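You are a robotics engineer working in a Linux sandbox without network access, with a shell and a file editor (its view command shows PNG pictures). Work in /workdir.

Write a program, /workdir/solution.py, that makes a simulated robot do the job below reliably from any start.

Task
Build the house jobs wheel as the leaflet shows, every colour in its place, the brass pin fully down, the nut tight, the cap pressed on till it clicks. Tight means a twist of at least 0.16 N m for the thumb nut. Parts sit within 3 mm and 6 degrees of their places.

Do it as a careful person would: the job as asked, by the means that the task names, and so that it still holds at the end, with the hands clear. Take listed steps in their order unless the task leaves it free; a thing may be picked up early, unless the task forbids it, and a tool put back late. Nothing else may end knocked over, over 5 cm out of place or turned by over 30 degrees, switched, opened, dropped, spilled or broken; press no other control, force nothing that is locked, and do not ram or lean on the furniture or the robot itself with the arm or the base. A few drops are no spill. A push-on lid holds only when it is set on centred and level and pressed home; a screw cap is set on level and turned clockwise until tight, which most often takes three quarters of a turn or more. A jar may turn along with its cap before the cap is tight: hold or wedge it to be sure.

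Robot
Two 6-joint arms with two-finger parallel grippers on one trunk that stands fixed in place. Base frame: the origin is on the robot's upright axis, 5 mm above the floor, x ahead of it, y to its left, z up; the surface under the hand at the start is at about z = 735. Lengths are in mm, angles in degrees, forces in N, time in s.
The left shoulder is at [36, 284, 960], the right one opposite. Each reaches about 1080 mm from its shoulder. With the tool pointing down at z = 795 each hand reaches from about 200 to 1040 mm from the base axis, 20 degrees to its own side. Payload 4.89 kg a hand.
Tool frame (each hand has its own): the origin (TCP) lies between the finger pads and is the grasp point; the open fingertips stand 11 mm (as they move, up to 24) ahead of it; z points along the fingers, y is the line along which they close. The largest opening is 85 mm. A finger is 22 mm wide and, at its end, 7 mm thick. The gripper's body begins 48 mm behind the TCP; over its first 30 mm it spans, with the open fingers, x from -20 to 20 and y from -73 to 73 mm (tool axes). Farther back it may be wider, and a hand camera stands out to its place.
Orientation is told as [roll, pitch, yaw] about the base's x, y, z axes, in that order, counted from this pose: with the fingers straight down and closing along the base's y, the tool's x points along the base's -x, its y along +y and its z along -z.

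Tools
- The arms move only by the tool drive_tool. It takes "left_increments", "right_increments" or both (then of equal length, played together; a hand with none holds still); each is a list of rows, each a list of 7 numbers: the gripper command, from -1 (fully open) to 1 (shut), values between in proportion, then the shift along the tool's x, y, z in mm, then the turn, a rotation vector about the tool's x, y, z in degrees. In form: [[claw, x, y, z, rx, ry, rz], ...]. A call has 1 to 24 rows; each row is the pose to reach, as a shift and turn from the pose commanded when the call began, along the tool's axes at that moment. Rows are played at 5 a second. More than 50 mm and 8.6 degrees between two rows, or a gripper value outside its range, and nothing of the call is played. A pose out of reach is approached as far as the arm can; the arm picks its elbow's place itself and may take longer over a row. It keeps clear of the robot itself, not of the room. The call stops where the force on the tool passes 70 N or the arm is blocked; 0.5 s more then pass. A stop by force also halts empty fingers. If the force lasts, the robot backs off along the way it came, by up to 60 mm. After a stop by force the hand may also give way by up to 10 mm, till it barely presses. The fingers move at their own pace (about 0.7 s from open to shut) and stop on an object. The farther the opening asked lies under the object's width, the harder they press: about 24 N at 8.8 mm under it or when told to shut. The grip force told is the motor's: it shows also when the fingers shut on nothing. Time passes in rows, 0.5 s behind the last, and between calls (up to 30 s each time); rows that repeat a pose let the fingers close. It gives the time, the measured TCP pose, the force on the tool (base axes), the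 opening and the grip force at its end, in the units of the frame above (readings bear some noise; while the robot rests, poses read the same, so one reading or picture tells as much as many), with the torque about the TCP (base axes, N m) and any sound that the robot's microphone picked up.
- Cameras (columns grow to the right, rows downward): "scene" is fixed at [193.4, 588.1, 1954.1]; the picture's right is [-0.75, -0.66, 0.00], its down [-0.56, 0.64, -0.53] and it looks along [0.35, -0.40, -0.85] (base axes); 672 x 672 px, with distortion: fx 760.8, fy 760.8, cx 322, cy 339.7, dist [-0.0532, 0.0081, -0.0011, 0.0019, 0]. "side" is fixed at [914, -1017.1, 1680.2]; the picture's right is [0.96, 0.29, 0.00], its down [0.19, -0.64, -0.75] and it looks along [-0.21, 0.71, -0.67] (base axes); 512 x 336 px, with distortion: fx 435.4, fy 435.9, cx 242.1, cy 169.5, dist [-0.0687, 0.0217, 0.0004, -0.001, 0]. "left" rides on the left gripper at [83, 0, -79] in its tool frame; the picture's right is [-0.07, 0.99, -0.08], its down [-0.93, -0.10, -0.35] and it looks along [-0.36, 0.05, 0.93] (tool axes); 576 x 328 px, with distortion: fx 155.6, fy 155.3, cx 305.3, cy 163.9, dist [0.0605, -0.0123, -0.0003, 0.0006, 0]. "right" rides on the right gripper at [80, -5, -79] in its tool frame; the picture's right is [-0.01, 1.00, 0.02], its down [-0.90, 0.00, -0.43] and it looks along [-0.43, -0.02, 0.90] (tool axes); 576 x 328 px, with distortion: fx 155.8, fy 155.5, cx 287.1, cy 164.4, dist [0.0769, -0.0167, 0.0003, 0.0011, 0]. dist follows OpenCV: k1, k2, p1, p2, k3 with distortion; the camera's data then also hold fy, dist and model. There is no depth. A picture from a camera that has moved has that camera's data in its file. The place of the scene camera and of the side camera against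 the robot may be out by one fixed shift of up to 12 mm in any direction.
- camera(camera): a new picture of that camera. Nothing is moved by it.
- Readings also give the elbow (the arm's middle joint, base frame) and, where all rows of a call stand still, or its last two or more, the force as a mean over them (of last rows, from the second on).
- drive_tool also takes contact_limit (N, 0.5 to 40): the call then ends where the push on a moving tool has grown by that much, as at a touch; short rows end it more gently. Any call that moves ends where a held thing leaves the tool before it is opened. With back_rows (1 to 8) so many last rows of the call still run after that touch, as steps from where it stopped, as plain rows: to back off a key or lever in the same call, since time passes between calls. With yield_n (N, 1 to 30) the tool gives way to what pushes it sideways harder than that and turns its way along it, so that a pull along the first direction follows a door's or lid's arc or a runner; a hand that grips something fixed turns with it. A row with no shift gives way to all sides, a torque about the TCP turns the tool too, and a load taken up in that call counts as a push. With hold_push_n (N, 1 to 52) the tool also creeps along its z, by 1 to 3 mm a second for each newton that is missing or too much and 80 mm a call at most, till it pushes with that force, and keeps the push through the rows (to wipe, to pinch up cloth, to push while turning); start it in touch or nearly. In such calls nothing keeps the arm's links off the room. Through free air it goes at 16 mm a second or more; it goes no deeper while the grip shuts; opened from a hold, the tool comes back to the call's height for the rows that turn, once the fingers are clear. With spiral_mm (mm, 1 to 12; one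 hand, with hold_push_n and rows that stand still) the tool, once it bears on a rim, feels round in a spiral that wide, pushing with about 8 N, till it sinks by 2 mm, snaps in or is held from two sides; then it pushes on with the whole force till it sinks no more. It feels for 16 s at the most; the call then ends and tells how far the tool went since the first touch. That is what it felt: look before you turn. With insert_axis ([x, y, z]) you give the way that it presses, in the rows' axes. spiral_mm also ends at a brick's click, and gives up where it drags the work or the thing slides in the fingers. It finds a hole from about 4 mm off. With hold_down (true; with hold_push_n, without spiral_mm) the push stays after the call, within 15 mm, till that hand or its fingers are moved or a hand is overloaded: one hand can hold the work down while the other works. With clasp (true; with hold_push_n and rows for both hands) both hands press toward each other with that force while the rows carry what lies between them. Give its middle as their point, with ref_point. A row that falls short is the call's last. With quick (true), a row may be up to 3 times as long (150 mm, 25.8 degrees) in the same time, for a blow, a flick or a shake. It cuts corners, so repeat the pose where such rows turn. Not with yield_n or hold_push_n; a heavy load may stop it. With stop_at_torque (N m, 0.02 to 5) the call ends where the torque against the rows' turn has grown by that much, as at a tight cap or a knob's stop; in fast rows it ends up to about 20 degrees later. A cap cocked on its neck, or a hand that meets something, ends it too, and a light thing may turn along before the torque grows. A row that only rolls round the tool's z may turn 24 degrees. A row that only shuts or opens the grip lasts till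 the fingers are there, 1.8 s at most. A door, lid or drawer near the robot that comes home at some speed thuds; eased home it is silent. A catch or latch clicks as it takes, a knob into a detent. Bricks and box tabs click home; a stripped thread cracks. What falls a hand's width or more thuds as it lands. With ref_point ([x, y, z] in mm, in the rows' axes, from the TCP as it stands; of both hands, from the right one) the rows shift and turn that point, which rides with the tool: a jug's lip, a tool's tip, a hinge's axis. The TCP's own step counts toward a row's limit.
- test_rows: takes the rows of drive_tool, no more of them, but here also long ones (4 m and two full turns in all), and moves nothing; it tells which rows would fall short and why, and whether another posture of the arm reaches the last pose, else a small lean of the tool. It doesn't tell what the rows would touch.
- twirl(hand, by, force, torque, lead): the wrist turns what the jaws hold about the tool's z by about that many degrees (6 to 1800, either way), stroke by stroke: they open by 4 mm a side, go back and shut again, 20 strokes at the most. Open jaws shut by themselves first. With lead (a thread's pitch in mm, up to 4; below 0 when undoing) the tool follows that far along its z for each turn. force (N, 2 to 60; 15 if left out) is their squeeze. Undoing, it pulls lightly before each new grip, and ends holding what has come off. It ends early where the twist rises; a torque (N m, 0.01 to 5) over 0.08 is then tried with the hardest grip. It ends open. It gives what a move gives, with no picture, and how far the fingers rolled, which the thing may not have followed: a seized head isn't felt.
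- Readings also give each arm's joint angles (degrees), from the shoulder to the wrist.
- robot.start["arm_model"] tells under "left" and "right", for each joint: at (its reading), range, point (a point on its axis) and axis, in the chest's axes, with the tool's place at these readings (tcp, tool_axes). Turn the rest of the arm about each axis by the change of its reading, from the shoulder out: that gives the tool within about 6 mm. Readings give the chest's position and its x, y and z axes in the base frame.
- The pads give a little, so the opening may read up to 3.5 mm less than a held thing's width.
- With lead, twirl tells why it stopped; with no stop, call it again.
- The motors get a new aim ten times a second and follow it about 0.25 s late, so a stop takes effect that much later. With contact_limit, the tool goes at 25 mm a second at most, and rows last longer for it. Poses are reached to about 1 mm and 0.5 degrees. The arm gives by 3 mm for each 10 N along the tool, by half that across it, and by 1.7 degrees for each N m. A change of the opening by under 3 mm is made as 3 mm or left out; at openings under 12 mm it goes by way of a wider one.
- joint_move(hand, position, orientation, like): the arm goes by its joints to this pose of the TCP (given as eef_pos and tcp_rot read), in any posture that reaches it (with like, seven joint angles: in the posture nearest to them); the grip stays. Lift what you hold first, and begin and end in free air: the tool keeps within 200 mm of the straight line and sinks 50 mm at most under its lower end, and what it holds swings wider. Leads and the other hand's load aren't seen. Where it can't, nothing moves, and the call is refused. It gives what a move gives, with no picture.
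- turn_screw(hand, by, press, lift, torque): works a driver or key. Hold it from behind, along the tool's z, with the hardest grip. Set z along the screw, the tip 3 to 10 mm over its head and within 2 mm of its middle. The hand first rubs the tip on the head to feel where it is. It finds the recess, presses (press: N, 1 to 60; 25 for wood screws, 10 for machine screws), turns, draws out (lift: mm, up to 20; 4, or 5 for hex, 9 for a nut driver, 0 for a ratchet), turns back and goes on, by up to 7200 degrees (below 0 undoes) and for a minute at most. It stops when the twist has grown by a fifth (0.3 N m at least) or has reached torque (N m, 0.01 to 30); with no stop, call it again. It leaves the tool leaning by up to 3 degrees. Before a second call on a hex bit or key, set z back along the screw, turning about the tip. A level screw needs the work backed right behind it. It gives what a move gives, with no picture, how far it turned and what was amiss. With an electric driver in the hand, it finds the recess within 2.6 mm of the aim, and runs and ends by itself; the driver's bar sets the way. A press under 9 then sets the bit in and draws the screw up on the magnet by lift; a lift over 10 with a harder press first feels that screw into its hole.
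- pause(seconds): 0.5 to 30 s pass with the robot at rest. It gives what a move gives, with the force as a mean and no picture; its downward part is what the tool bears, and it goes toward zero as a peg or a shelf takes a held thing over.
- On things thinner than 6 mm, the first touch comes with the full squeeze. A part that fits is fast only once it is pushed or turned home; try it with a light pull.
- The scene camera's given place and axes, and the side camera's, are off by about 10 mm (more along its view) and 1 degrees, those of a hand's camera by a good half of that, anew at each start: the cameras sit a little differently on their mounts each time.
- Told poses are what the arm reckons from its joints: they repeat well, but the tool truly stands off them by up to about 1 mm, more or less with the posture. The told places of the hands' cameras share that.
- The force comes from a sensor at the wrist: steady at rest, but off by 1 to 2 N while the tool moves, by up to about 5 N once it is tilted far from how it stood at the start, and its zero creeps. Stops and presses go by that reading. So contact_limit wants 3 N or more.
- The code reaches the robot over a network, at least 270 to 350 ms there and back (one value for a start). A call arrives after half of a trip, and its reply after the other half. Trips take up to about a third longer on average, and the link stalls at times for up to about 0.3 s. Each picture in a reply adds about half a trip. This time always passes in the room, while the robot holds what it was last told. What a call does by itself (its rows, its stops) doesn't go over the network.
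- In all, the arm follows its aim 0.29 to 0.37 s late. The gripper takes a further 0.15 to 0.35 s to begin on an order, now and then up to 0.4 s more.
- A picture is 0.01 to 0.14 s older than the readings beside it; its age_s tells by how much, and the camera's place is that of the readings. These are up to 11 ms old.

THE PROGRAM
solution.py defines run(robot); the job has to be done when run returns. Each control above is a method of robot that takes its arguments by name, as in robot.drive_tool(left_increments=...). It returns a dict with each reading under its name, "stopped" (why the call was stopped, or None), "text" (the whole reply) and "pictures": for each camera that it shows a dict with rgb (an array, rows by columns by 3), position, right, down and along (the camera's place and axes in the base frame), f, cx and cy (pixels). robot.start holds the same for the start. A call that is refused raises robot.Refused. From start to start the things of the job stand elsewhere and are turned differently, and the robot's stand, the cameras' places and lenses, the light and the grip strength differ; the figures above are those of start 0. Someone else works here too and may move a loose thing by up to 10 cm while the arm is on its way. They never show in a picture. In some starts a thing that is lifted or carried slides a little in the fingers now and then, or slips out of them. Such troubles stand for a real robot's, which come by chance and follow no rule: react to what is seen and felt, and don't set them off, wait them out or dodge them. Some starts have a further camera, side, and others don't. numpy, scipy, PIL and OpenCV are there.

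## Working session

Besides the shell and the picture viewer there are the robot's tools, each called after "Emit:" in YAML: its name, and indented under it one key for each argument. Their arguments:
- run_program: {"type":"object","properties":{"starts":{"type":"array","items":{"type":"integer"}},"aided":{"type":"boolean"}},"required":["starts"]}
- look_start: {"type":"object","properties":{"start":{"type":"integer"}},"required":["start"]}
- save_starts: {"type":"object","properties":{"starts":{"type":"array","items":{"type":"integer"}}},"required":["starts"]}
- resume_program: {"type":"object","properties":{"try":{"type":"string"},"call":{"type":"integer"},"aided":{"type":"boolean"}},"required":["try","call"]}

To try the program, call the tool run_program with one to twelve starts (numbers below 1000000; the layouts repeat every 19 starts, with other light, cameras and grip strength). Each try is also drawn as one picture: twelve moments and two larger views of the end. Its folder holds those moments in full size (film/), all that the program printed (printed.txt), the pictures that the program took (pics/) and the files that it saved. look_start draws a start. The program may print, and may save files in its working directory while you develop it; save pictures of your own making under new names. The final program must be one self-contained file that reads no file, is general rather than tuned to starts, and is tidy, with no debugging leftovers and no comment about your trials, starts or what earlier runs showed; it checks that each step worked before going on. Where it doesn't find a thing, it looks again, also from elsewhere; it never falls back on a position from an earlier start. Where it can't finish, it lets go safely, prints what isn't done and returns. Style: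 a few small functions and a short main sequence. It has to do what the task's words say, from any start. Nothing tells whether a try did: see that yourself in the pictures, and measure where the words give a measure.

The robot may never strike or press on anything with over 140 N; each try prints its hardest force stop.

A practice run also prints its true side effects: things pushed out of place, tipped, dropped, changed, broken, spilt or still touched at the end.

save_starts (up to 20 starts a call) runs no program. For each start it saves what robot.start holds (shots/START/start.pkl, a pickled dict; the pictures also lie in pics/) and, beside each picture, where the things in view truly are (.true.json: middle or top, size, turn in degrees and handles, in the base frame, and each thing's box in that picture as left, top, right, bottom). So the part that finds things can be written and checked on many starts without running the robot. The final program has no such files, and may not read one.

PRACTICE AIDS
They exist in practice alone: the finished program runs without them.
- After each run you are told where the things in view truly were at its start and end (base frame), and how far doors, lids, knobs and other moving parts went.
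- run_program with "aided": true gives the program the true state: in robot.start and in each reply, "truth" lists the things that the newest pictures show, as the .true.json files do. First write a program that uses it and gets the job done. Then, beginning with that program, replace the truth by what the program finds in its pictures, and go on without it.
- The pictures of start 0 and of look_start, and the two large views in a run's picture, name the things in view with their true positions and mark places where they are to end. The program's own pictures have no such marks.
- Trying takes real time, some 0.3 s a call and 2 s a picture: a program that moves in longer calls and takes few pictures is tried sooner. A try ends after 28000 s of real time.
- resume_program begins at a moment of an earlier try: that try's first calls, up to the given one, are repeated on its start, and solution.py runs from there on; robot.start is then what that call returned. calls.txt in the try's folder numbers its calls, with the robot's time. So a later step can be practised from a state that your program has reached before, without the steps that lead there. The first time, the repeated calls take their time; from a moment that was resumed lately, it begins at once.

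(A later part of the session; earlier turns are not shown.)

View /workdir/v/a.png

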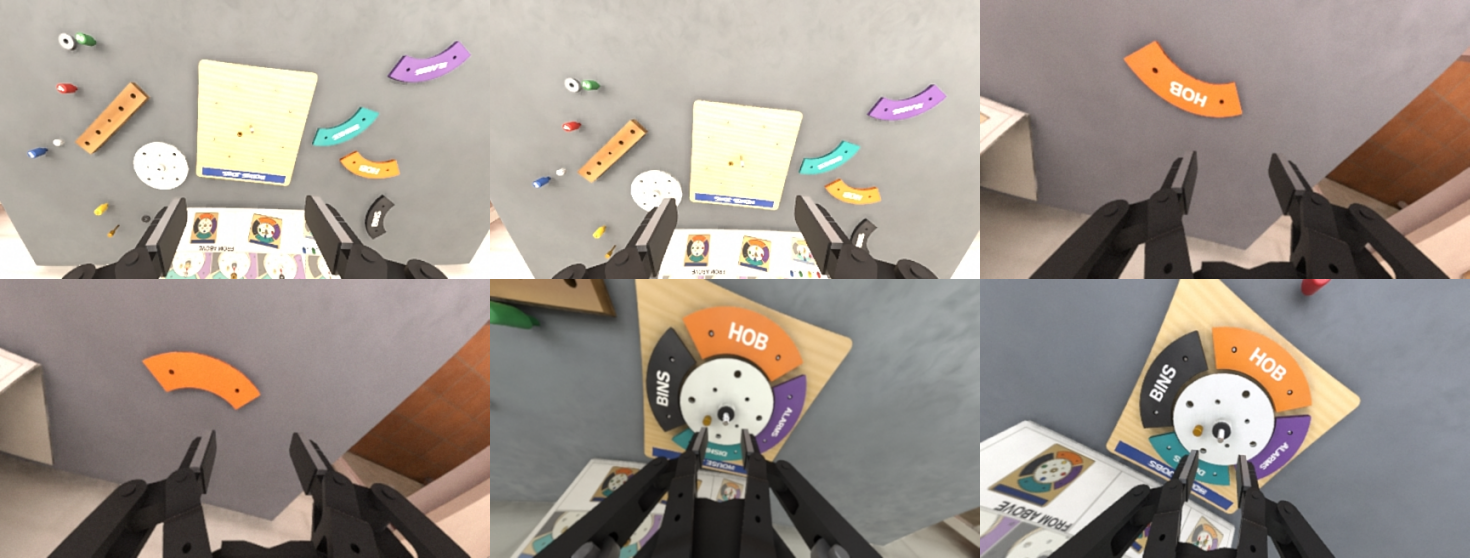

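```bash
cd /workdir/dev; sed -n 1,330p sol.py
```

```text
"""Builds the house jobs wheel that the leaflet shows.

Lengths are in mm and angles in degrees. A pose is a 4 x 4 matrix; a thing's pose also holds its scale, so that
drawing sizes apply within it. A hand's z points from the TCP to the wrist, and its camera sits on its -x side.
"""
import re
from collections import namedtuple
from itertools import permutations, product

import cv2
import numpy as np
from numpy.linalg import inv, norm
from scipy.ndimage import gaussian_filter1d
from scipy.optimize import least_squares
from scipy.spatial.transform import Rotation

UP = np.array([0, 0, 1.0])
X, Y, Z, ROLL, PITCH, YAW, SCALE = range(7)
QUARTERS = np.arange(4) * 90
TRAVEL = 140  # height of the TCP over the table between two places
REACH = 795  # longest stretch from the shoulder to the wrist
SLACK = 12  # how much wider than a part the fingers open
GIVE = .45  # how far the arm's aim lies beyond the hand for each newton of push
HEELS = [[-105, 0, 62], [55, 0, 75]]  # the corners of the hand that come lowest when it leans
# Yaw, pitch, distance and sideways shift of the views that calibrate a camera.
STATIONS = ((0, -32, 230), (-90, 8, 230), (-60, -22, 210), (25, -10, 180, -110), (25, -10, 180, 110), (0, -10, 330),
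            (70, -22, 210), (100, 8, 230))


class Trouble(Exception):
    """A step could not be done."""


# ---------------------------------------------------------------- geometry

def frame(at=(0, 0, 0), yaw=0, pitch=0):
    (cy, cp), (sy, sp) = np.cos(np.radians([yaw, pitch])), np.sin(np.radians([yaw, pitch]))
    return np.array([[cy * cp, -sy, cy * sp, at[0]], [sy * cp, cy, sy * sp, at[1]], [-sp, 0, cp, at[2]], [0, 0, 0, 1]])


def nudge(amounts, axes=range(6)):
    """The change of pose by these amounts along these axes; SCALE counts in percent."""
    change = np.zeros(7)
    change[list(axes)] = amounts
    pose = frame(change[:3])
    pose[:3, :3] = cv2.Rodrigues(np.radians(change[3:6]))[0] * (1 + change[SCALE] / 100)
    return pose


def scaling(scale):
    return np.diag([scale, scale, scale, 1])


def difference(start, end):
    """The shift and rotation vector that lead from one pose to another, in the first one's axes."""
    change = inv(start) @ end
    return np.r_[change[:3, 3], Rotation.from_matrix(change[:3, :3]).as_rotvec(degrees=True)]


def raised(pose, height):
    return frame(height * UP) @ pose


def apply(pose, points):
    return np.asarray(points) @ pose[:3, :3].T + pose[:3, 3]


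def heading(pose):
    return np.degrees(np.arctan2(pose[1, 0], pose[0, 0]))


def unit(vectors):
    return vectors / (norm(vectors, axis=-1, keepdims=True) + 1e-9)


def polar(radius, angle, z=0):
    return np.stack(np.broadcast_arrays(radius * np.cos(np.radians(angle)), radius * np.sin(np.radians(angle)), z), -1)


def circle(radius, z=0, corners=24):
    return polar(radius, np.arange(corners) * 360 / corners, z)


def oblong(near, far, half_width, z=0):
    return np.array([[near, -half_width, z], [far, -half_width, z], [far, half_width, z], [near, half_width, z]])


def grid(centre, half, step):
    ticks = [np.arange(-span, span + step / 2, step) for span in np.broadcast_to(half, 2)]
    return np.stack(np.meshgrid(*ticks, [0]), -1)[:, :, 0] + centre


def tip(opening):
    """How far the fingertips stand ahead of the TCP."""
    return np.sqrt(57 ** 2 - (opening / 2 - 6) ** 2) - 32.9


def hand_boxes(opening):
    """The low and the high corners of boxes round one half of a hand: pad, finger, links, palm, camera and wrist."""
    half, end = opening / 2, -tip(opening)
    low = [-11, half, end], [-14, half, end + 28], [-20, half, end + 42], [-20, -9, 48], [-105, -9, 62], [-55, -9, 125]
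    high = [11, half + 8, 40], [14, half + 22, 60], [20, half + 32, 80], [20, half + 9, 80], [55, 45, 125], [55, 55, 300]
    return np.array([low, high])


def room(pose, opening, points):
    """How far a hand at this pose stays from the nearest of the points."""
    (low, high), local = hand_boxes(opening), apply(inv(pose), points)[:, None]
    local[..., Y] = abs(local[..., Y])
    beyond = np.maximum(low - local, local - high)
    return (norm(beyond.clip(0), axis=-1) + beyond.max(-1).clip(None, 0)).min(initial=np.inf)


# ---------------------------------------------------------------- the kit

# Colours are log ratios to the grey table. Hues: angle, tolerance and strength. Greys: least and most lightness.
# Tints are the channel weights that make a colour stand out.
HUES = {'teal': (-176, 20, .7), 'blue': (-145, 20, .7), 'purple': (-78, 35, .4), 'red': (3, 22, 1),
        'orange': (36, 16, 1.1), 'yellow': (50, 22, 1.1), 'green': (120, 35, .45), 'wood': (45, 28, .36)}
GREYS = {'white': (.2, 9), 'grey': (-.1, .6), 'black': (-9, -.15)}
CHROMA = np.exp(2j * np.pi / 3 * np.arange(3))
TINTS = {colour: (CHROMA / np.exp(1j * np.radians(hue))).real / strength for colour, (hue, _, strength) in HUES.items()}
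TINTS.update(white=(.75, .75, .75), grey=(-2.5, 1.5, 6), black=(-1, -1, -1), pale=(2, 1.4, -.6),
             yellow=(.5, .25, -1.1), orange=(.8, -.5, -.5))


def looks(colour, shades):
    chroma, light = shades @ CHROMA, shades.mean(-1)
    if colour in GREYS:
        return (abs(chroma) < .22) & (light > GREYS[colour][0]) & (light < GREYS[colour][1])
    hue, tolerance, strength = HUES[colour]
    return (abs(np.angle(chroma / np.exp(1j * np.radians(hue)), deg=True)) < tolerance) & (abs(chroma) > .4 * strength)


def loop(corners, wall=0, hole=False):
    """Segments round a top face, which lies to their left. An end holds x, y, z, normal, wall height and hole."""
    sides = zip(corners, np.roll(corners, -1, 0))
    points = np.concatenate([np.linspace(a, b, int(norm(b - a) / 10) + 1, endpoint=False) for a, b in sides])
    normals = unit(np.cross(np.roll(points, -1, 0) - np.roll(points, 1, 0), UP)[:, :2])
    ends = np.c_[points, normals, np.tile([wall, hole], (len(points), 1))]
    return np.stack([ends, np.roll(ends, -1, 0)], 1)


def holes(radius, centres):
    return np.concatenate([loop(circle(radius, 0, 8)[::-1] + centre, hole=True) for centre in centres])


def shell(shape, margin):
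    """Rings round a shape at its foot, at half its height and at its top."""
    rim = shape.outline[shape.outline[:, 0, 6] == 0, 0]
    return np.array([np.c_[rim[:, :2] + margin * rim[:, 3:5], share * rim[:, Z]] for share in (0, .5, 1)])


def turns(step, span=360):
    return [frame(yaw=yaw) for yaw in range(0, span, step)]


# A way in which a thing rests: its outline, the step and the variants to seek it with, the height of the fingertips
# and the holds to take it with, and the thing's own upright frame.
Shape = namedtuple('Shape', 'colour outline step variants low holds upright',
                   defaults=(2, [frame()], 1.5, turns(15), frame()))
# A part: its shapes, its width in the grip, its height, how far it slips on, the turns that it may end in, the push
# that the fingertips then give it, and how much of its way is left to that push or to its thread.
Part = namedtuple('Part', 'shapes width height depth turns force rest', defaults=(turns(15), 0, 0))


def lying(colour, radius, stem_radius, stem, length, held_at):
    """The shape of a round part with a thinner stem that lies on its side."""
    side = np.array([[0, -stem_radius], [stem, -stem_radius], [stem, -radius], [length, -radius]]) - [held_at, 0]
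    corners = np.c_[np.r_[side, side[::-1] * [1, -1]], np.full(8, radius)]
    outline = loop(np.linspace(corners, np.roll(corners, -1, 0), 3, endpoint=False, axis=1).reshape(-1, 3))
    radii = np.where(outline[..., X].mean(1, keepdims=True) < stem - held_at - .1, stem_radius, radius)
    bulge = np.sqrt((radii ** 2 - outline[..., Y] ** 2).clip(0))
    outline[..., Z], outline[..., 5] = radius + bulge, 2 * bulge
    return Shape(colour, outline, 2, turns(12), holds=turns(180), upright=frame([-held_at, 0, radius], 0, 90))


ARC, MID = np.linspace(-41, 41, 19), np.array([102.2, 0, 0])
PLATE = np.r_[loop(np.r_[polar(125.2, ARC, 9.3), polar(79.2, -ARC, 9.3)] - MID, 7),
              holes(3.4, polar(MID[0], np.array([-27, 27]), 9.3) - MID)]
WHEEL = np.r_[loop(circle(73.2, 8.2, 48)), holes(5.6, polar(56, QUARTERS, 8.2)), holes(3.6, polar(36, QUARTERS + 45, 8.2))]
PLATE_HOLDS = [frame(polar(MID[0], arc) - MID, arc + yaw) for arc in range(-32, 33, 8) for yaw in (90, 270)]
PLATES, PEGS = ('teal', 'black', 'orange', 'purple'), ('blue', 'green', 'yellow', 'red')
PARTS = {
    **{f'{colour} plate': Part([Shape(colour, PLATE, 4, turns(6), holds=PLATE_HOLDS)], 46.4, 9, 7, [frame()])
       for colour in PLATES},
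    'spacer': Part([Shape('grey', np.r_[loop(circle(15, 8.8)), holes(4.9, [8.8 * UP])])], 30, 9, 60.6),
    'wheel': Part([Shape('white', WHEEL, 3, turns(5, 90), 10)], 26, 22, 51.6, turns(90)),
    'pin': Part([Shape('yellow', loop(circle(6.4, 38.2, 16), 13), 1.5, low=26.5), lying('yellow', 6.4, 2.6, 25, 38, 28)],
                13.4, 38, 25, force=10),
    'washer': Part([Shape('black', loop(circle(13.1, 4.6), 4), low=1)], 26, 5, 29.6),
    'nut': Part([Shape('yellow', np.r_[loop(circle(13.6, 13.8), 6), holes(4.5, [13.5 * UP])], low=4)], 27, 14, 16.6,
                rest=8.5),
    'cap': Part([Shape('white', loop(circle(7.8, 12, 16)), 1.5, low=4)], 15, 16.5, 6.1, force=50, rest=3.5),
    **{f'{colour} peg': Part([Shape(colour, loop(circle(9.8, 33.8), 21), low=14), lying(colour, 9.8, 4.5, 12, 34, 23)],
                             20, 33, 8, force=25, rest=4) for colour in PEGS},
}
SEATS = {'spacer': frame(), 'wheel': frame(9 * UP), 'pin': frame(polar(36, -45, -8)), 'washer': frame(31 * UP),
         'nut': frame(36 * UP), 'cap': frame(51 * UP)}
# The board's frame lies on its top at the post, with x toward the banner. Its bare wood is a square round the post.
RIM = loop(oblong(-135, 165, 135))
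WOOD = Shape('wood', loop(oblong(-135, 135, 135)), 8, turns(3, 90))
BOARD = Shape('pale', np.r_[RIM[(abs(RIM.mean(1)[:, :2] - [15, 0]) < [138, 123]).any(1)],
                            loop(oblong(132.6, 158.2, 119.5, 1)[::-1])], 5, turns(90))
# The leaflet's frame lies at the middle of its front edge, from which the page rises with its drawing of the board.
SLOPE = frame(pitch=-60)
PANEL = SLOPE @ frame([45.3, -130, 0]) @ scaling(.247)
PAGE = loop(apply(SLOPE, oblong(0, 330, 220)))
LEAFLET = Shape('white', np.r_[PAGE[PAGE[:, :, Z].max(1) < 85], loop(apply(PANEL, oblong(-135, 165, 135))[::-1])], 5,
                [nudge(change, [YAW, SCALE]) for change in product(range(-24, 25, 3), range(-16, 10, 2))])
DRAWING = Shape('black', RIM, 5, turns(90))


# ---------------------------------------------------------------- seeing

def camera_pose(picture):
    pose = frame(picture['position'])
    pose[:3, :3] = Rotation.from_matrix(np.transpose([picture[k] for k in ('right', 'down', 'along')])).as_matrix()
    return pose


def silhouette(outline, poses, eye):
    """The outline's segments at these poses; where a wall faces the eye, they run along its foot."""
    to_eye = unit((inv(poses) @ [*eye, 1])[..., None, None, :2] - outline[..., :2])
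    drop = outline[..., 5] * (.5 + 2 * (to_eye * outline[..., 3:5]).sum(-1)).clip(0, 1)
    points = outline[..., :3] - drop[..., None] * UP
    return points @ np.swapaxes(poses[..., None, :3, :3], -1, -2) + poses[..., None, None, :3, 3]


class View:
    """A picture from a hand's camera."""

    def __init__(self, picture, hand, mount, opening, table, leaflet):
        self.lens, self.hand, self.mount, self.leaflet = picture, hand, mount, leaflet
        self.rgb = picture['rgb'].astype(np.float32)
        self.clear = np.pad(np.ones(np.subtract(self.rgb.shape[:2], 8), np.uint8), 4)
        for low, high, side in ((*box, side) for box in zip(*hand_boxes(opening)[:, :3]) for side in (1, -1)):
            self.hide(apply(hand, np.array(list(product(*zip(low - 1, high + 1)))) * [1, side, 1]))
        spots = grid([680, 0, table], (330, 660), 15).reshape(-1, 3)
        colours = self.pixels(self.project(spots[None]))[0][self.sees(spots)].clip(0) + 8
        plain = colours[abs(np.log(colours) @ CHROMA) < .22]
        self.grey = np.median(plain if len(plain) > 9 else self.rgb.reshape(-1, 3) + 8, 0)

    @property
    def eye(self):
        return (self.hand @ self.mount)[:3, 3]

    def project(self, points):
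        lens, (k1, k2, p1, p2) = self.lens, self.lens['dist'][:4]
        local = apply(inv(self.hand @ self.mount), points)
        flat = local[..., :2] / local[..., 2:].clip(1)
        r2 = (flat ** 2).sum(-1, keepdims=True).clip(0, (.6 * self.rgb.shape[1] / lens['f']) ** 2)
        gain = 1 + k1 * r2 + k2 * r2 ** 2 + 2 * (flat @ [[p2], [p1]]).clip(-.1, .1)
        return (flat * gain + r2 * [p2, p1]) * [lens['f'], lens['fy']] + [lens['cx'], lens['cy']]

    def pixels(self, where):
        return cv2.remap(self.rgb, where.astype(np.float32), None, cv2.INTER_CUBIC, borderValue=(np.nan,) * 3)

    def shades(self, where):
        return np.log((self.pixels(where).clip(0) + 8) / self.grey)

    def hide(self, corners):
        cv2.fillConvexPoly(self.clear, cv2.convexHull(np.int32(self.project(corners).round())), 0)

    def sees(self, points):
        """Which of the points lie in the picture, neither behind the fingers nor behind the leaflet."""
        where = np.int32(self.project(points).round().clip(0, np.subtract(self.clear.shape[::-1], 1)))
        seen = self.clear[where[..., 1], where[..., 0]] > 0
        if self.leaflet is not None:
            eye, ends = (apply(inv(self.leaflet @ SLOPE), p) for p in (self.eye, points))
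            through = eye + (ends - eye) * eye[Z] / (eye[Z] - ends[..., Z:])
            seen &= (ends[..., Z] > 0) | (through[..., X] < -3) | (abs(through[..., Y]) > 223)
        return seen

    def across(self, segments):
        """The segments' middles and outward normals in the picture."""
        ends = self.project(segments)
        return ends.mean(-2), unit((ends[..., 1, :] - ends[..., 0, :])[..., ::-1] * [-1, 1])

    def contrast(self, shape, poses):
        """How well the shape stands out at each pose, from 0 to 1."""
        middles, normals = self.across(silhouette(shape.outline, poses, self.eye))
        normals *= (.6 + .8 * shape.step * self.lens['f'] / norm(poses[:, :3, 3] - self.eye, axis=1))[:, None, None]
        inside, outside = self.shades(middles - normals), self.shades(middles + normals)
        steps = np.nan_to_num(np.tanh(2 * (inside - outside) @ TINTS[shape.colour]))
        return (steps.clip(0) * looks(shape.colour, inside)).mean(1)

    def edges(self, shape, pose, reach):
        """Seeks each segment's edge within reach pixels: the segments found, their spots and normals, the count seen."""
        segments = silhouette(shape.outline, pose, self.eye)
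        (middles, normals), seen = self.across(segments), self.sees(segments.mean(1))
        steps = np.arange(-reach - 1.5, reach + 1.6, .5)
        tints = np.where(shape.outline[:, :1, 6:], TINTS['white'], TINTS[shape.colour])
        lines = (self.pixels(middles[:, None] + steps[:, None] * normals[:, None]) / self.grey * tints).sum(-1)
        falls = np.nan_to_num(-gaussian_filter1d(lines, 1.2, order=1, mode='nearest'))
        steepest = falls[:, 3:-3].argmax(1) + 3
        before, peak, after = (falls[np.arange(len(falls)), steepest + i] for i in (-1, 0, 1))
        seen &= np.isfinite(lines[:, len(steps) // 2])
        found = seen & (peak > np.maximum(before, after)) & (np.minimum(before, after) > .02)
        offsets = steps[steepest] + .25 * (before - after) / np.minimum(before - 2 * peak + after, -1e-6)
        return shape.outline[found], (middles + offsets[:, None] * normals)[found], normals[found], seen.sum()


def candidates(views, shape, places, scale, allowed):
    """Rough scores and poses on a grid of places, from how the shape's top face shows in the views laid together."""
    tops = places + UP * scale * shape.outline[0, 0, Z]
    alike, strength, count = np.zeros((3, *places.shape[:2]), np.float32)
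    for view in views:
        near = np.ix_(abs(tops[:, 0, Y] - view.eye[Y]) < 420, abs(tops[0, :, X] - view.eye[X]) < 420)
        if tops[near].size:
            shades, seen = np.nan_to_num(view.shades(view.project(tops[near]))), view.sees(tops[near])
            alike[near] = np.maximum(alike[near], seen & looks(shape.colour, shades))
            strength[near] += seen * np.tanh(shades @ TINTS[shape.colour])
            count[near] += seen
    for variant in shape.variants:
        variant = variant @ scaling(scale)
        rim, normals = shape.outline[:, 0, :2] / shape.step, shape.outline[:, 0, 3:5]
        cells = np.int32(np.round([rim - normals, rim + normals] @ variant[:2, :2].T))
        inner, outer = kernels = np.zeros((2, *[2 * abs(cells).max() + 1] * 2))
        for kernel, ring in zip(kernels, cells):
            np.add.at(kernel, tuple(ring.T[::-1] + len(kernel) // 2), 1 / len(ring))
        cover = cv2.filter2D(alike, -1, inner, borderType=cv2.BORDER_CONSTANT) * allowed
        scores = cover * cv2.filter2D(strength / count.clip(1), -1, inner - outer, borderType=cv2.BORDER_CONSTANT)
        likely = (cover > .4) & (scores > .05)
        yield scores[likely], variant + np.pad(places[likely][..., None], ((0, 0), (0, 1), (3, 0)))


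def search(views, shape, places, scale=1, allowed=True):
    """Where on a grid of places the views show the shape best: a score and a pose."""
    scores, poses = map(np.concatenate, zip(*candidates(views, shape, places, scale, allowed)))
```

```bash
cd /workdir/dev; sed -n 330,680p sol.py
```

```text
    scores, poses = map(np.concatenate, zip(*candidates(views, shape, places, scale, allowed)))
    if not len(poses):
        return 0, frame(places.mean((0, 1)))
    for keep, stride in ((10000, len(shape.outline) // 12), (1000, 1)):
        poses = poses[np.argsort(-scores)[:keep]]
        sums, counts = np.zeros(len(poses)), np.full(len(poses), .3)
        for view in views:
            tops = poses[:, :3, 3] + UP * scale * shape.outline[0, 0, Z]
            seen = view.sees(tops) & (norm(tops - view.eye, axis=1) < 520)
            if seen.any():
                sums[seen] += view.contrast(shape._replace(outline=shape.outline[::stride]), poses[seen])
                counts[seen] += 1
        scores = sums / counts
    return scores.max(), poses[scores.argmax()]


def fit(views, shape, place, unknowns, reaches, damping=.3):
    """Lays the shape at place(x) on the views' edges: the pose, and the share of edges that agree in the worst view."""
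    def misses(x):
        pose = place(x)
        return [((view.project(silhouette(outline, pose, view.eye).mean(1)) - spots) * normals).sum(1)
                for view, (outline, spots, normals, _) in zip(views, edges)]

    x = np.zeros(unknowns)
    for reach in reaches:
        edges = [view.edges(shape, place(x), reach) for view in views]
        x = x + least_squares(lambda step: np.concatenate([*misses(x + step), damping * step]), 0 * x,
                              loss='cauchy', f_scale=reach / 4, max_nfev=15).x
    return place(x), min(np.sum(abs(miss) < 1.2) / max(edge[3], 8) for miss, edge in zip(misses(x), edges))


def refine(views, shape, pose, axes=(), doubt=1):
    """Fits the shape's place on its level, its yaw if it has one, and any further axes."""
    axes = [X, Y, *axes] + [YAW] * (len(shape.variants) > 1)
    return fit(views, shape, lambda x: pose @ nudge(x, axes), len(axes), (*np.arange(doubt + .5, 1, -1) * shape.step, 3, 2))


def best(fits):
    return max(fits, key=lambda fitted: fitted[1])


def align(view, shape, pose):
    """Refines a pose whose yaw may be well off."""
    yaws = (0, -6, 6, -12, 12, -18, 18) if len(shape.variants) > 1 else (0,)
    pose, _ = best(refine([view], shape, pose @ frame(yaw=yaw)) for yaw in yaws)
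    return refine([view], shape, pose, doubt=0)


def in_hand(view, shape, held):
    """A held part's pose in the hand's frame. It may have slid down, and a large one may have turned or sagged."""
    level, large = frame(view.hand[:3, 3], heading(view.hand)), shape.step > 2
    axes, yaws = ([Z, X, Y, YAW, PITCH], (0, -6, 6, -12, 12)) if large else ([Z], (0,))

    def settle(pose, reaches):
        return fit([view], shape, lambda x: level @ nudge(x, axes) @ inv(level) @ pose, len(axes), reaches)

    guesses = [level @ frame(-slip * UP, yaw) @ inv(level) @ view.hand @ held for slip in (0, 3, 6) for yaw in yaws]
    pose, _ = best(settle(guess, (6, 3, 2) if large else (3, 2)) for guess in guesses)
    pose, share = settle(pose, (3, 2))
    log('in hand', share, difference(view.hand @ held, pose))
    return inv(view.hand) @ pose if share > .7 else held


def locate(views, shape, pose, table):
    """Fits a loose part, which may lie on the table, on something else, or aslant."""
    slanted, most = refine(views, shape, pose, [Z, ROLL, PITCH], shape.step - 1)
    flat, share = refine(views, shape, frame(pose[:3, 3], heading(pose)) @ scaling(norm(pose[:3, X])), [Z])
    if flat[Z, 3] < table + 3.5:
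        flat, share = refine(views, shape, raised(flat, table - flat[Z, 3]))
    log('locate', flat[Z, 3] - table, share, slanted[Z, 3] - table, np.degrees(np.arccos(unit(slanted[:3, Z])[Z])), most)
    return (slanted, most) if most > max(.7, share + .15) and slanted[Z, 3] > table + 1 and slanted[Z, Z] > .75 else (flat, share)


def calibrate(views, board, mount):
    """Fits the board's pose and the camera's mount to the views together."""
    def place(x):
        for view in views:
            view.mount = mount @ nudge(x[5:])
        return board @ nudge(x[:5], [X, Y, Z, YAW, SCALE])

    for shape, reaches in ((BOARD._replace(colour='wood'), (25, 15, 8)), (BOARD, (4, 2))):
        board, share = fit(views, shape, place, 11, reaches, .02)
        mount = views[0].mount
    return share, board, mount


def colour_order(view, drawing, colours, radius, size):
    """The order of four colours round the drawing's post, anticlockwise from the banner, or None if it is unclear."""
    def chroma(spots):
        return np.median(view.shades(view.project(apply(drawing, spots))), 1) @ CHROMA

    seen = chroma(polar(radius, QUARTERS)[:, None] + circle(size)) - chroma(polar(170, np.r_[70:110, 250:290])[None])
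    misfit = {colour: abs(np.angle(seen / np.exp(1j * np.radians(HUES[colour][0])))) if colour in HUES else 3 * abs(seen)
              for colour in colours}
    worst, order = min((norm([misfit[c][i] for i, c in enumerate(order)]), order) for order in permutations(colours))
    log('drawing', abs(seen), worst, order)
    return order if worst < 1.2 else None


def clutter(views, shape, pose, table):
    """Points of the things that stand on the table round a part."""
    points = np.array([grid([*pose[:2, 3], table + height], 120, 3).reshape(-1, 3) for height in (2, 12, 22)])
    filled, empty = np.zeros((2, *points.shape[:2]), bool)
    for view in views:
        where, other = view.project(points), np.ones(view.rgb.shape[:2], np.uint8)
        for ring in shell(shape, 5):
            cv2.fillPoly(other, [np.int32(view.project(apply(pose, ring)) + .5)], 0)
        shades, seen = view.shades(where), view.sees(points) & view.sees(points + 12 * view.hand[:3, X])
        thing = (abs(shades @ CHROMA) > .2) | (abs(shades.mean(-1) + .12) > .3)
        filled |= seen & thing & (cv2.remap(other, np.float32(where), None, cv2.INTER_NEAREST) > 0)
        empty |= seen & ~thing
    return points[np.logical_and.accumulate(filled & ~empty)]


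# ---------------------------------------------------------------- moving

class Hand:
    """An arm with its gripper and its camera. It keeps its own estimate of the board, which shares the arm's errors."""

    def __init__(self, robot, side):
        self.robot, self.side, self.sign = robot, side, 1 if side == 'left' else -1
        self.base = np.add(robot.start['chest position'], robot.start['arm_model'][side]['point'][0])
        self.clicked = False
        self.read(robot.start)
        self.aim, self.opening, self.table, self.board, self.leaflet, self.views = self.pose, 85, 737, None, None, []
        lens = robot.start['pictures'][side]
        self.mount = self.told_mount = inv(self.pose) @ camera_pose(lens)
        self.zoom, self.rear = max(1, lens['f'] / 175), np.arctan(lens['cy'] / lens['fy']) - np.arcsin(self.mount[X, Z])

    def read(self, reply):
        self.reply, self.width = reply, reply[f'{self.side}_gripper_width']
        self.pose = frame(reply[f'{self.side}_eef_pos'])
        self.pose[:3, :3] = Rotation.from_euler('xyz', reply[f'{self.side}_tcp_rot'], degrees=True).as_matrix()
        for sound in re.findall(r'\b(snap|click|pop)', reply['text'].partition('heard')[2]):
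            self.clicked = sound != 'pop'

    @property
    def scale(self):
        return norm(self.board[:3, X])

    def posture(self, pose):
        """How far the arm stretches at this pose, and the roll of its last joint."""
        wrist, offset = pose[:3, 3] + 242 * pose[:3, Z] - self.base, -127 * self.sign
        bearing = np.arctan2(wrist[Y], wrist[X]) - np.arcsin(offset / max(128, norm(wrist[:2])))
        sideways = np.array([-np.sin(bearing), np.cos(bearing), 0])
        ahead = unit(np.cross(sideways, pose[:3, Z]))
        roll = np.degrees(np.arctan2(-ahead @ pose[:3, Y], ahead @ pose[:3, X]))
        return norm(wrist - 100 * ahead - offset * sideways), roll

    def cost(self, pose, opening, things, floor):
        """How awkward a pose is among the points of things, over a floor; infinite if it can't be taken."""
        stretch, roll = self.posture(pose)
        if not 160 < max(stretch, self.posture(raised(pose, TRAVEL - 20))[0]) < REACH or abs(roll) > 168 or apply(pose, HEELS)[:, Z].min() < floor + 6:
            return np.inf
        page_gap = room(pose, opening, apply(self.leaflet @ SLOPE, grid([165, 0, 0], (165, 220), 22).reshape(-1, 3)))
        gap = min(room(pose, opening, things), page_gap - 12)
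        return max(0, 10 - gap) ** 2 + abs(roll) / 30 + 40 * norm(pose[:2, Z]) if page_gap > 6 else np.inf

    def safe(self, pose):
        """The pose, drawn back toward the shoulder till it is in reach and free to turn before the leaflet."""
        while self.posture(pose)[0] > REACH or (self.leaflet is not None and apply(
                inv(self.leaflet @ SLOPE) @ pose, [0 * UP, 200 * UP])[:, Z].min() < 110):
            pose = frame(10 * unit((self.base - pose[:3, 3]) * [1, 1, 0])) @ pose
        return pose

    def between(self, start, end, share):
        """A pose on the way between two others that turns the wrist the way round that its joint allows."""
        pose = (1 - share) * start + share * end
        pose[:3, :3] = Rotation.align_vectors([pose[:3, Z]], [UP])[0].as_matrix()
        roll = (1 - share) * self.posture(start)[1] + share * self.posture(end)[1]
        return pose @ frame(yaw=roll - self.posture(pose)[1])

    def drive(self, poses, **options):
        """Plays the poses as rows, and tells whether they ran to their end."""
        for first in range(0, len(poses), 24):
            rows = [[1 - self.opening / 42.5, *difference(self.aim, pose) * [-1, 1, -1, -1, 1, -1]]
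                    for pose in poses[first:first + 24]]
            self.read(self.robot.drive_tool(**{f'{self.side}_increments': np.array(rows).tolist()}, **options))
            self.aim = poses[first + len(rows) - 1]
            if self.reply['stopped']:
                self.aim = self.pose
                return False
        return True

    def follow(self, corners):
        """Moves briskly through the corners."""
        poses = []
        for start, end in zip([self.aim, *corners], corners):
            way = [self.between(start, end, share) for share in np.linspace(0, 1, 9)]
            steps = norm(np.reshape([difference(*pair) for pair in zip(way, way[1:])], (8, 2, 3)), axis=2)
            if steps.max() > .02:
                rows = int(8 * (steps / [44, 7.6]).max()) + 1
                poses += [self.between(start, end, (row + 1) / rows) for row in range(rows)] + [end]
        if not self.drive(poses or [self.aim]):
            raise Trouble(self.reply['stopped'])

    def go(self, pose):
        """Travels to a pose: up, across before the leaflet, and down."""
        start, end = (raised(p, max(0, self.table + TRAVEL - p[Z, 3])) for p in (self.aim, pose))
        corners = [start, self.safe(start), self.safe(end), end]
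        self.follow([corner for corner in corners if self.posture(corner)[0] < REACH + 5] + [pose])

    def slide(self, pose, pace, limit=4):
        """Moves straight by pace mm a row, and stops at a touch."""
        rows = int(norm(pose[:3, 3] - self.aim[:3, 3]) / pace) + 1
        self.drive([self.between(self.aim, pose, (row + 1) / rows) for row in range(rows)], contact_limit=limit)

    def lower(self, height, pace):
        self.slide(raised(self.aim, height - self.aim[Z, 3]), pace)

    def push(self, force, rows=8, **options):
        """Presses straight down, and goes on pressing till the next move."""
        down = (self.aim[Z, :3] * [1, -1, 1]).tolist()
        if self.drive([self.aim] * rows, hold_push_n=force, insert_axis=down, **options):
            self.aim = raised(self.pose, -GIVE * self.reply[f'{self.side}_ft_force'][Z])

    def grip(self, opening):
        self.opening = opening
        self.drive([self.aim] * 2)

    def park(self):
        self.go(frame([430, 462 * self.sign, self.table + 300]))

    def look(self):
        picture = self.robot.camera(camera=self.side)['pictures'][self.side]
        self.pose = camera_pose(picture) @ inv(self.told_mount)
        lag = difference(self.aim, self.pose)
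        self.aim = self.aim @ nudge(lag - .7 * lag.clip(-.6, .6))
        return View(picture, self.pose, self.mount, self.width, self.table, self.leaflet)

    def look_at(self, point, yaw, pitch, distance, aside=0):
        """A picture of a point from this direction and distance, with room to see what lies behind it."""
        lean = np.clip(30 - np.degrees(self.rear), 5, 25)
        eye = frame(point, yaw, pitch) @ frame([0, aside, distance * self.zoom], 0, lean)
        self.go(self.safe(eye @ frame(-self.mount[:3, 3])))
        return self.look()


class Bench:
    """The two hands, of which one works at a time, what has been built, and where the parts first lay."""

    def __init__(self, robot):
        self.hands = self.left, self.right = Hand(robot, 'left'), Hand(robot, 'right')
        self.hand, self.built, self.homes = self.left, {}, {}

    def use(self, hand):
        if hand is not self.hand:
            self.hand.park()
            self.hand = hand
        return hand

    def use_over(self, seat):
        """Goes on with a hand that can stand upright over a seat."""
        def strain(hand):
            return max(REACH, hand.posture(frame(apply(hand.board @ seat, 80 * UP)))[0]) + (hand is not self.hand)

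        return self.use(min(self.hands, key=strain))

    def assembly(self, floor):
        """Points of the board, its post and the parts on it that stand higher than the floor."""
        points = [grid([15, 0, 0], (150, 135), 10).reshape(-1, 3)] + [circle(4, z, 6) for z in range(10, 61, 10)]
        for name, seat in self.built.items():
            part = PARTS[name]
            margins = range(0, -61 if name == 'wheel' else -11, -10)
            points += [apply(seat, shell(part.shapes[0], margin)[-1]) for margin in margins]
            points += [apply(seat, circle(part.width / 2, part.height, 12))]
        points = apply(self.hand.board, np.concatenate(points))
        return points[points[:, Z] > floor]


# ---------------------------------------------------------------- finding

def find_board(hand):
    """Finds the board and calibrates the hand's camera on it."""
    for x, y in ((640, 0), (560, 0), (660, 80), (660, -80), (500, 0)):
        hand.go(frame([x, y, hand.table + 310]))
        score, wood = search([hand.look()], WOOD, grid([680, 0, hand.table + 14], 320, WOOD.step))
        if score > .25:
            views = [hand.look_at(wood[:3, 3] - [15, 0, 0], yaw - 25 * hand.sign, *rest) for yaw, *rest in STATIONS]
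            wood = search(views, WOOD, grid(wood[:3, 3], 320, WOOD.step))[1]
            share, board, mount = max((calibrate(views, wood @ turn, hand.mount) for turn in turns(90)), key=lambda f: f[0])
            log('calibrated', score, share, board[:3, 3], heading(board), '%.4f' % norm(board[:3, 0]), difference(hand.told_mount, mount))
            if share > .8:
                hand.board, hand.mount, hand.table = board, mount, apply(board, -14 * UP)[Z]
                for view in views:
                    view.mount = mount
                return views
    raise Trouble('the board was not found')


def read_leaflet(hand, views):
    """Finds the leaflet and reads the orders of the plates and of the pegs from it."""
    middle = hand.board[:3, 3] * [1, 1, 0] + hand.table * UP
    for aside in (0, -80, 80, 0):
        hand.go(hand.safe(frame(middle + [62, aside, 234], 0, -15)))
        views = [*views, hand.look()]
        score, leaflet = search(views, LEAFLET, grid(middle + [250, 0, 3.5], 320, LEAFLET.step))
        if score > .3:
            hand.leaflet = refine(views, LEAFLET, leaflet, [SCALE])[0]
            drawing = hand.leaflet @ PANEL
            pose = frame(drawing[:3, 3], heading(hand.leaflet), -46) @ frame([52, 0, 56])
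            hand.go(pose if hand.posture(pose)[0] < REACH else hand.safe(pose))
            view = hand.look()
            view.leaflet = None
            drawing, share = best(refine([view], DRAWING, drawing @ frame([0, y, 0]), [SCALE]) for y in (0, -35, 35))
            log('leaflet', score, hand.leaflet[:3, 3], heading(hand.leaflet), 440 * norm(hand.leaflet[:3, 0]), share)
            orders = colour_order(view, drawing, PLATES, 102, 12), colour_order(view, drawing, PEGS, 56, 4)
            if share > .75 and all(orders):
                return orders
        hand.go(hand.safe(raised(hand.aim, 50)))
        views, hand.leaflet = [], None
    raise Trouble('the leaflet could not be read')


def survey(hand, shift=0):
    """Takes pictures of the hand's half of the table."""
    hand.views, hand.opening, (x, y, _) = [], 85, hand.board[:3, 3]
    near = min(420, 330 + 260 * np.tan(hand.rear))
    for ahead, aside, pitch in ((x + 60, 0, -15), (x + 75, 280, 0), (x + 185, 470, -20), (640, 470, 0), (560, 200, 0),
                                (near, 60, 0), (near, 430, 0)):
        hand.go(hand.safe(frame([ahead - shift, y + hand.sign * (aside + shift), hand.table + 190], 0, pitch)))
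        hand.views.append(hand.look())


def beside(board, points):
    """How far the points lie outside the board's edge."""
    return (abs(apply(inv(board), points)[..., :2] - [15, 0]) - [150, 135]).max(-1)


def best_match(hand, views, part, centre, half, levels, barred):
    """The score, pose and shape of the best match for a part round a centre, on the table or at levels on the board."""
    matches = []
    for shape, level in product(part.shapes, levels):
        middle, span = (hand.board[:3, 3], 240) if level else (centre, half)
        places = grid([*middle[:2], hand.table + level * hand.scale], span, shape.step)
        allowed = [beside(hand.board, places) < 40 if level else beside(hand.board, places) > 0,
                   (abs(places - centre)[..., :2] <= half).all(-1),
                   (abs(apply(inv(hand.leaflet), places)[..., :2] - [100, 0]) > [103, 223]).any(-1),
                   *(norm((places - spot)[..., :2], axis=-1) > .7 * part.width for spot in barred)]
        if np.all(allowed, 0).any():
            matches.append((*search(views, shape, places, hand.scale, np.all(allowed, 0)), shape))
    return max(matches, key=lambda match: match[0])


def look_over(bench, point, opening):
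    """Two pictures from above a point, by the hand that suits it."""
    hand, views = bench.use(bench.left if point[Y] + 140 * bench.hand.sign > 0 else bench.right), []
    hand.opening, side = opening, np.sign(hand.aim[Y, 3] - point[Y])
    for aside in (60 * side, -60 * side):
        poses = [frame([*point[:2], hand.table], yaw, pitch) @ frame([20, aside + shift, TRAVEL + 10])
                 for shift, yaw, pitch in product((0, -50, 50), (0, -30, 30), range(0, -41, -10))]
```

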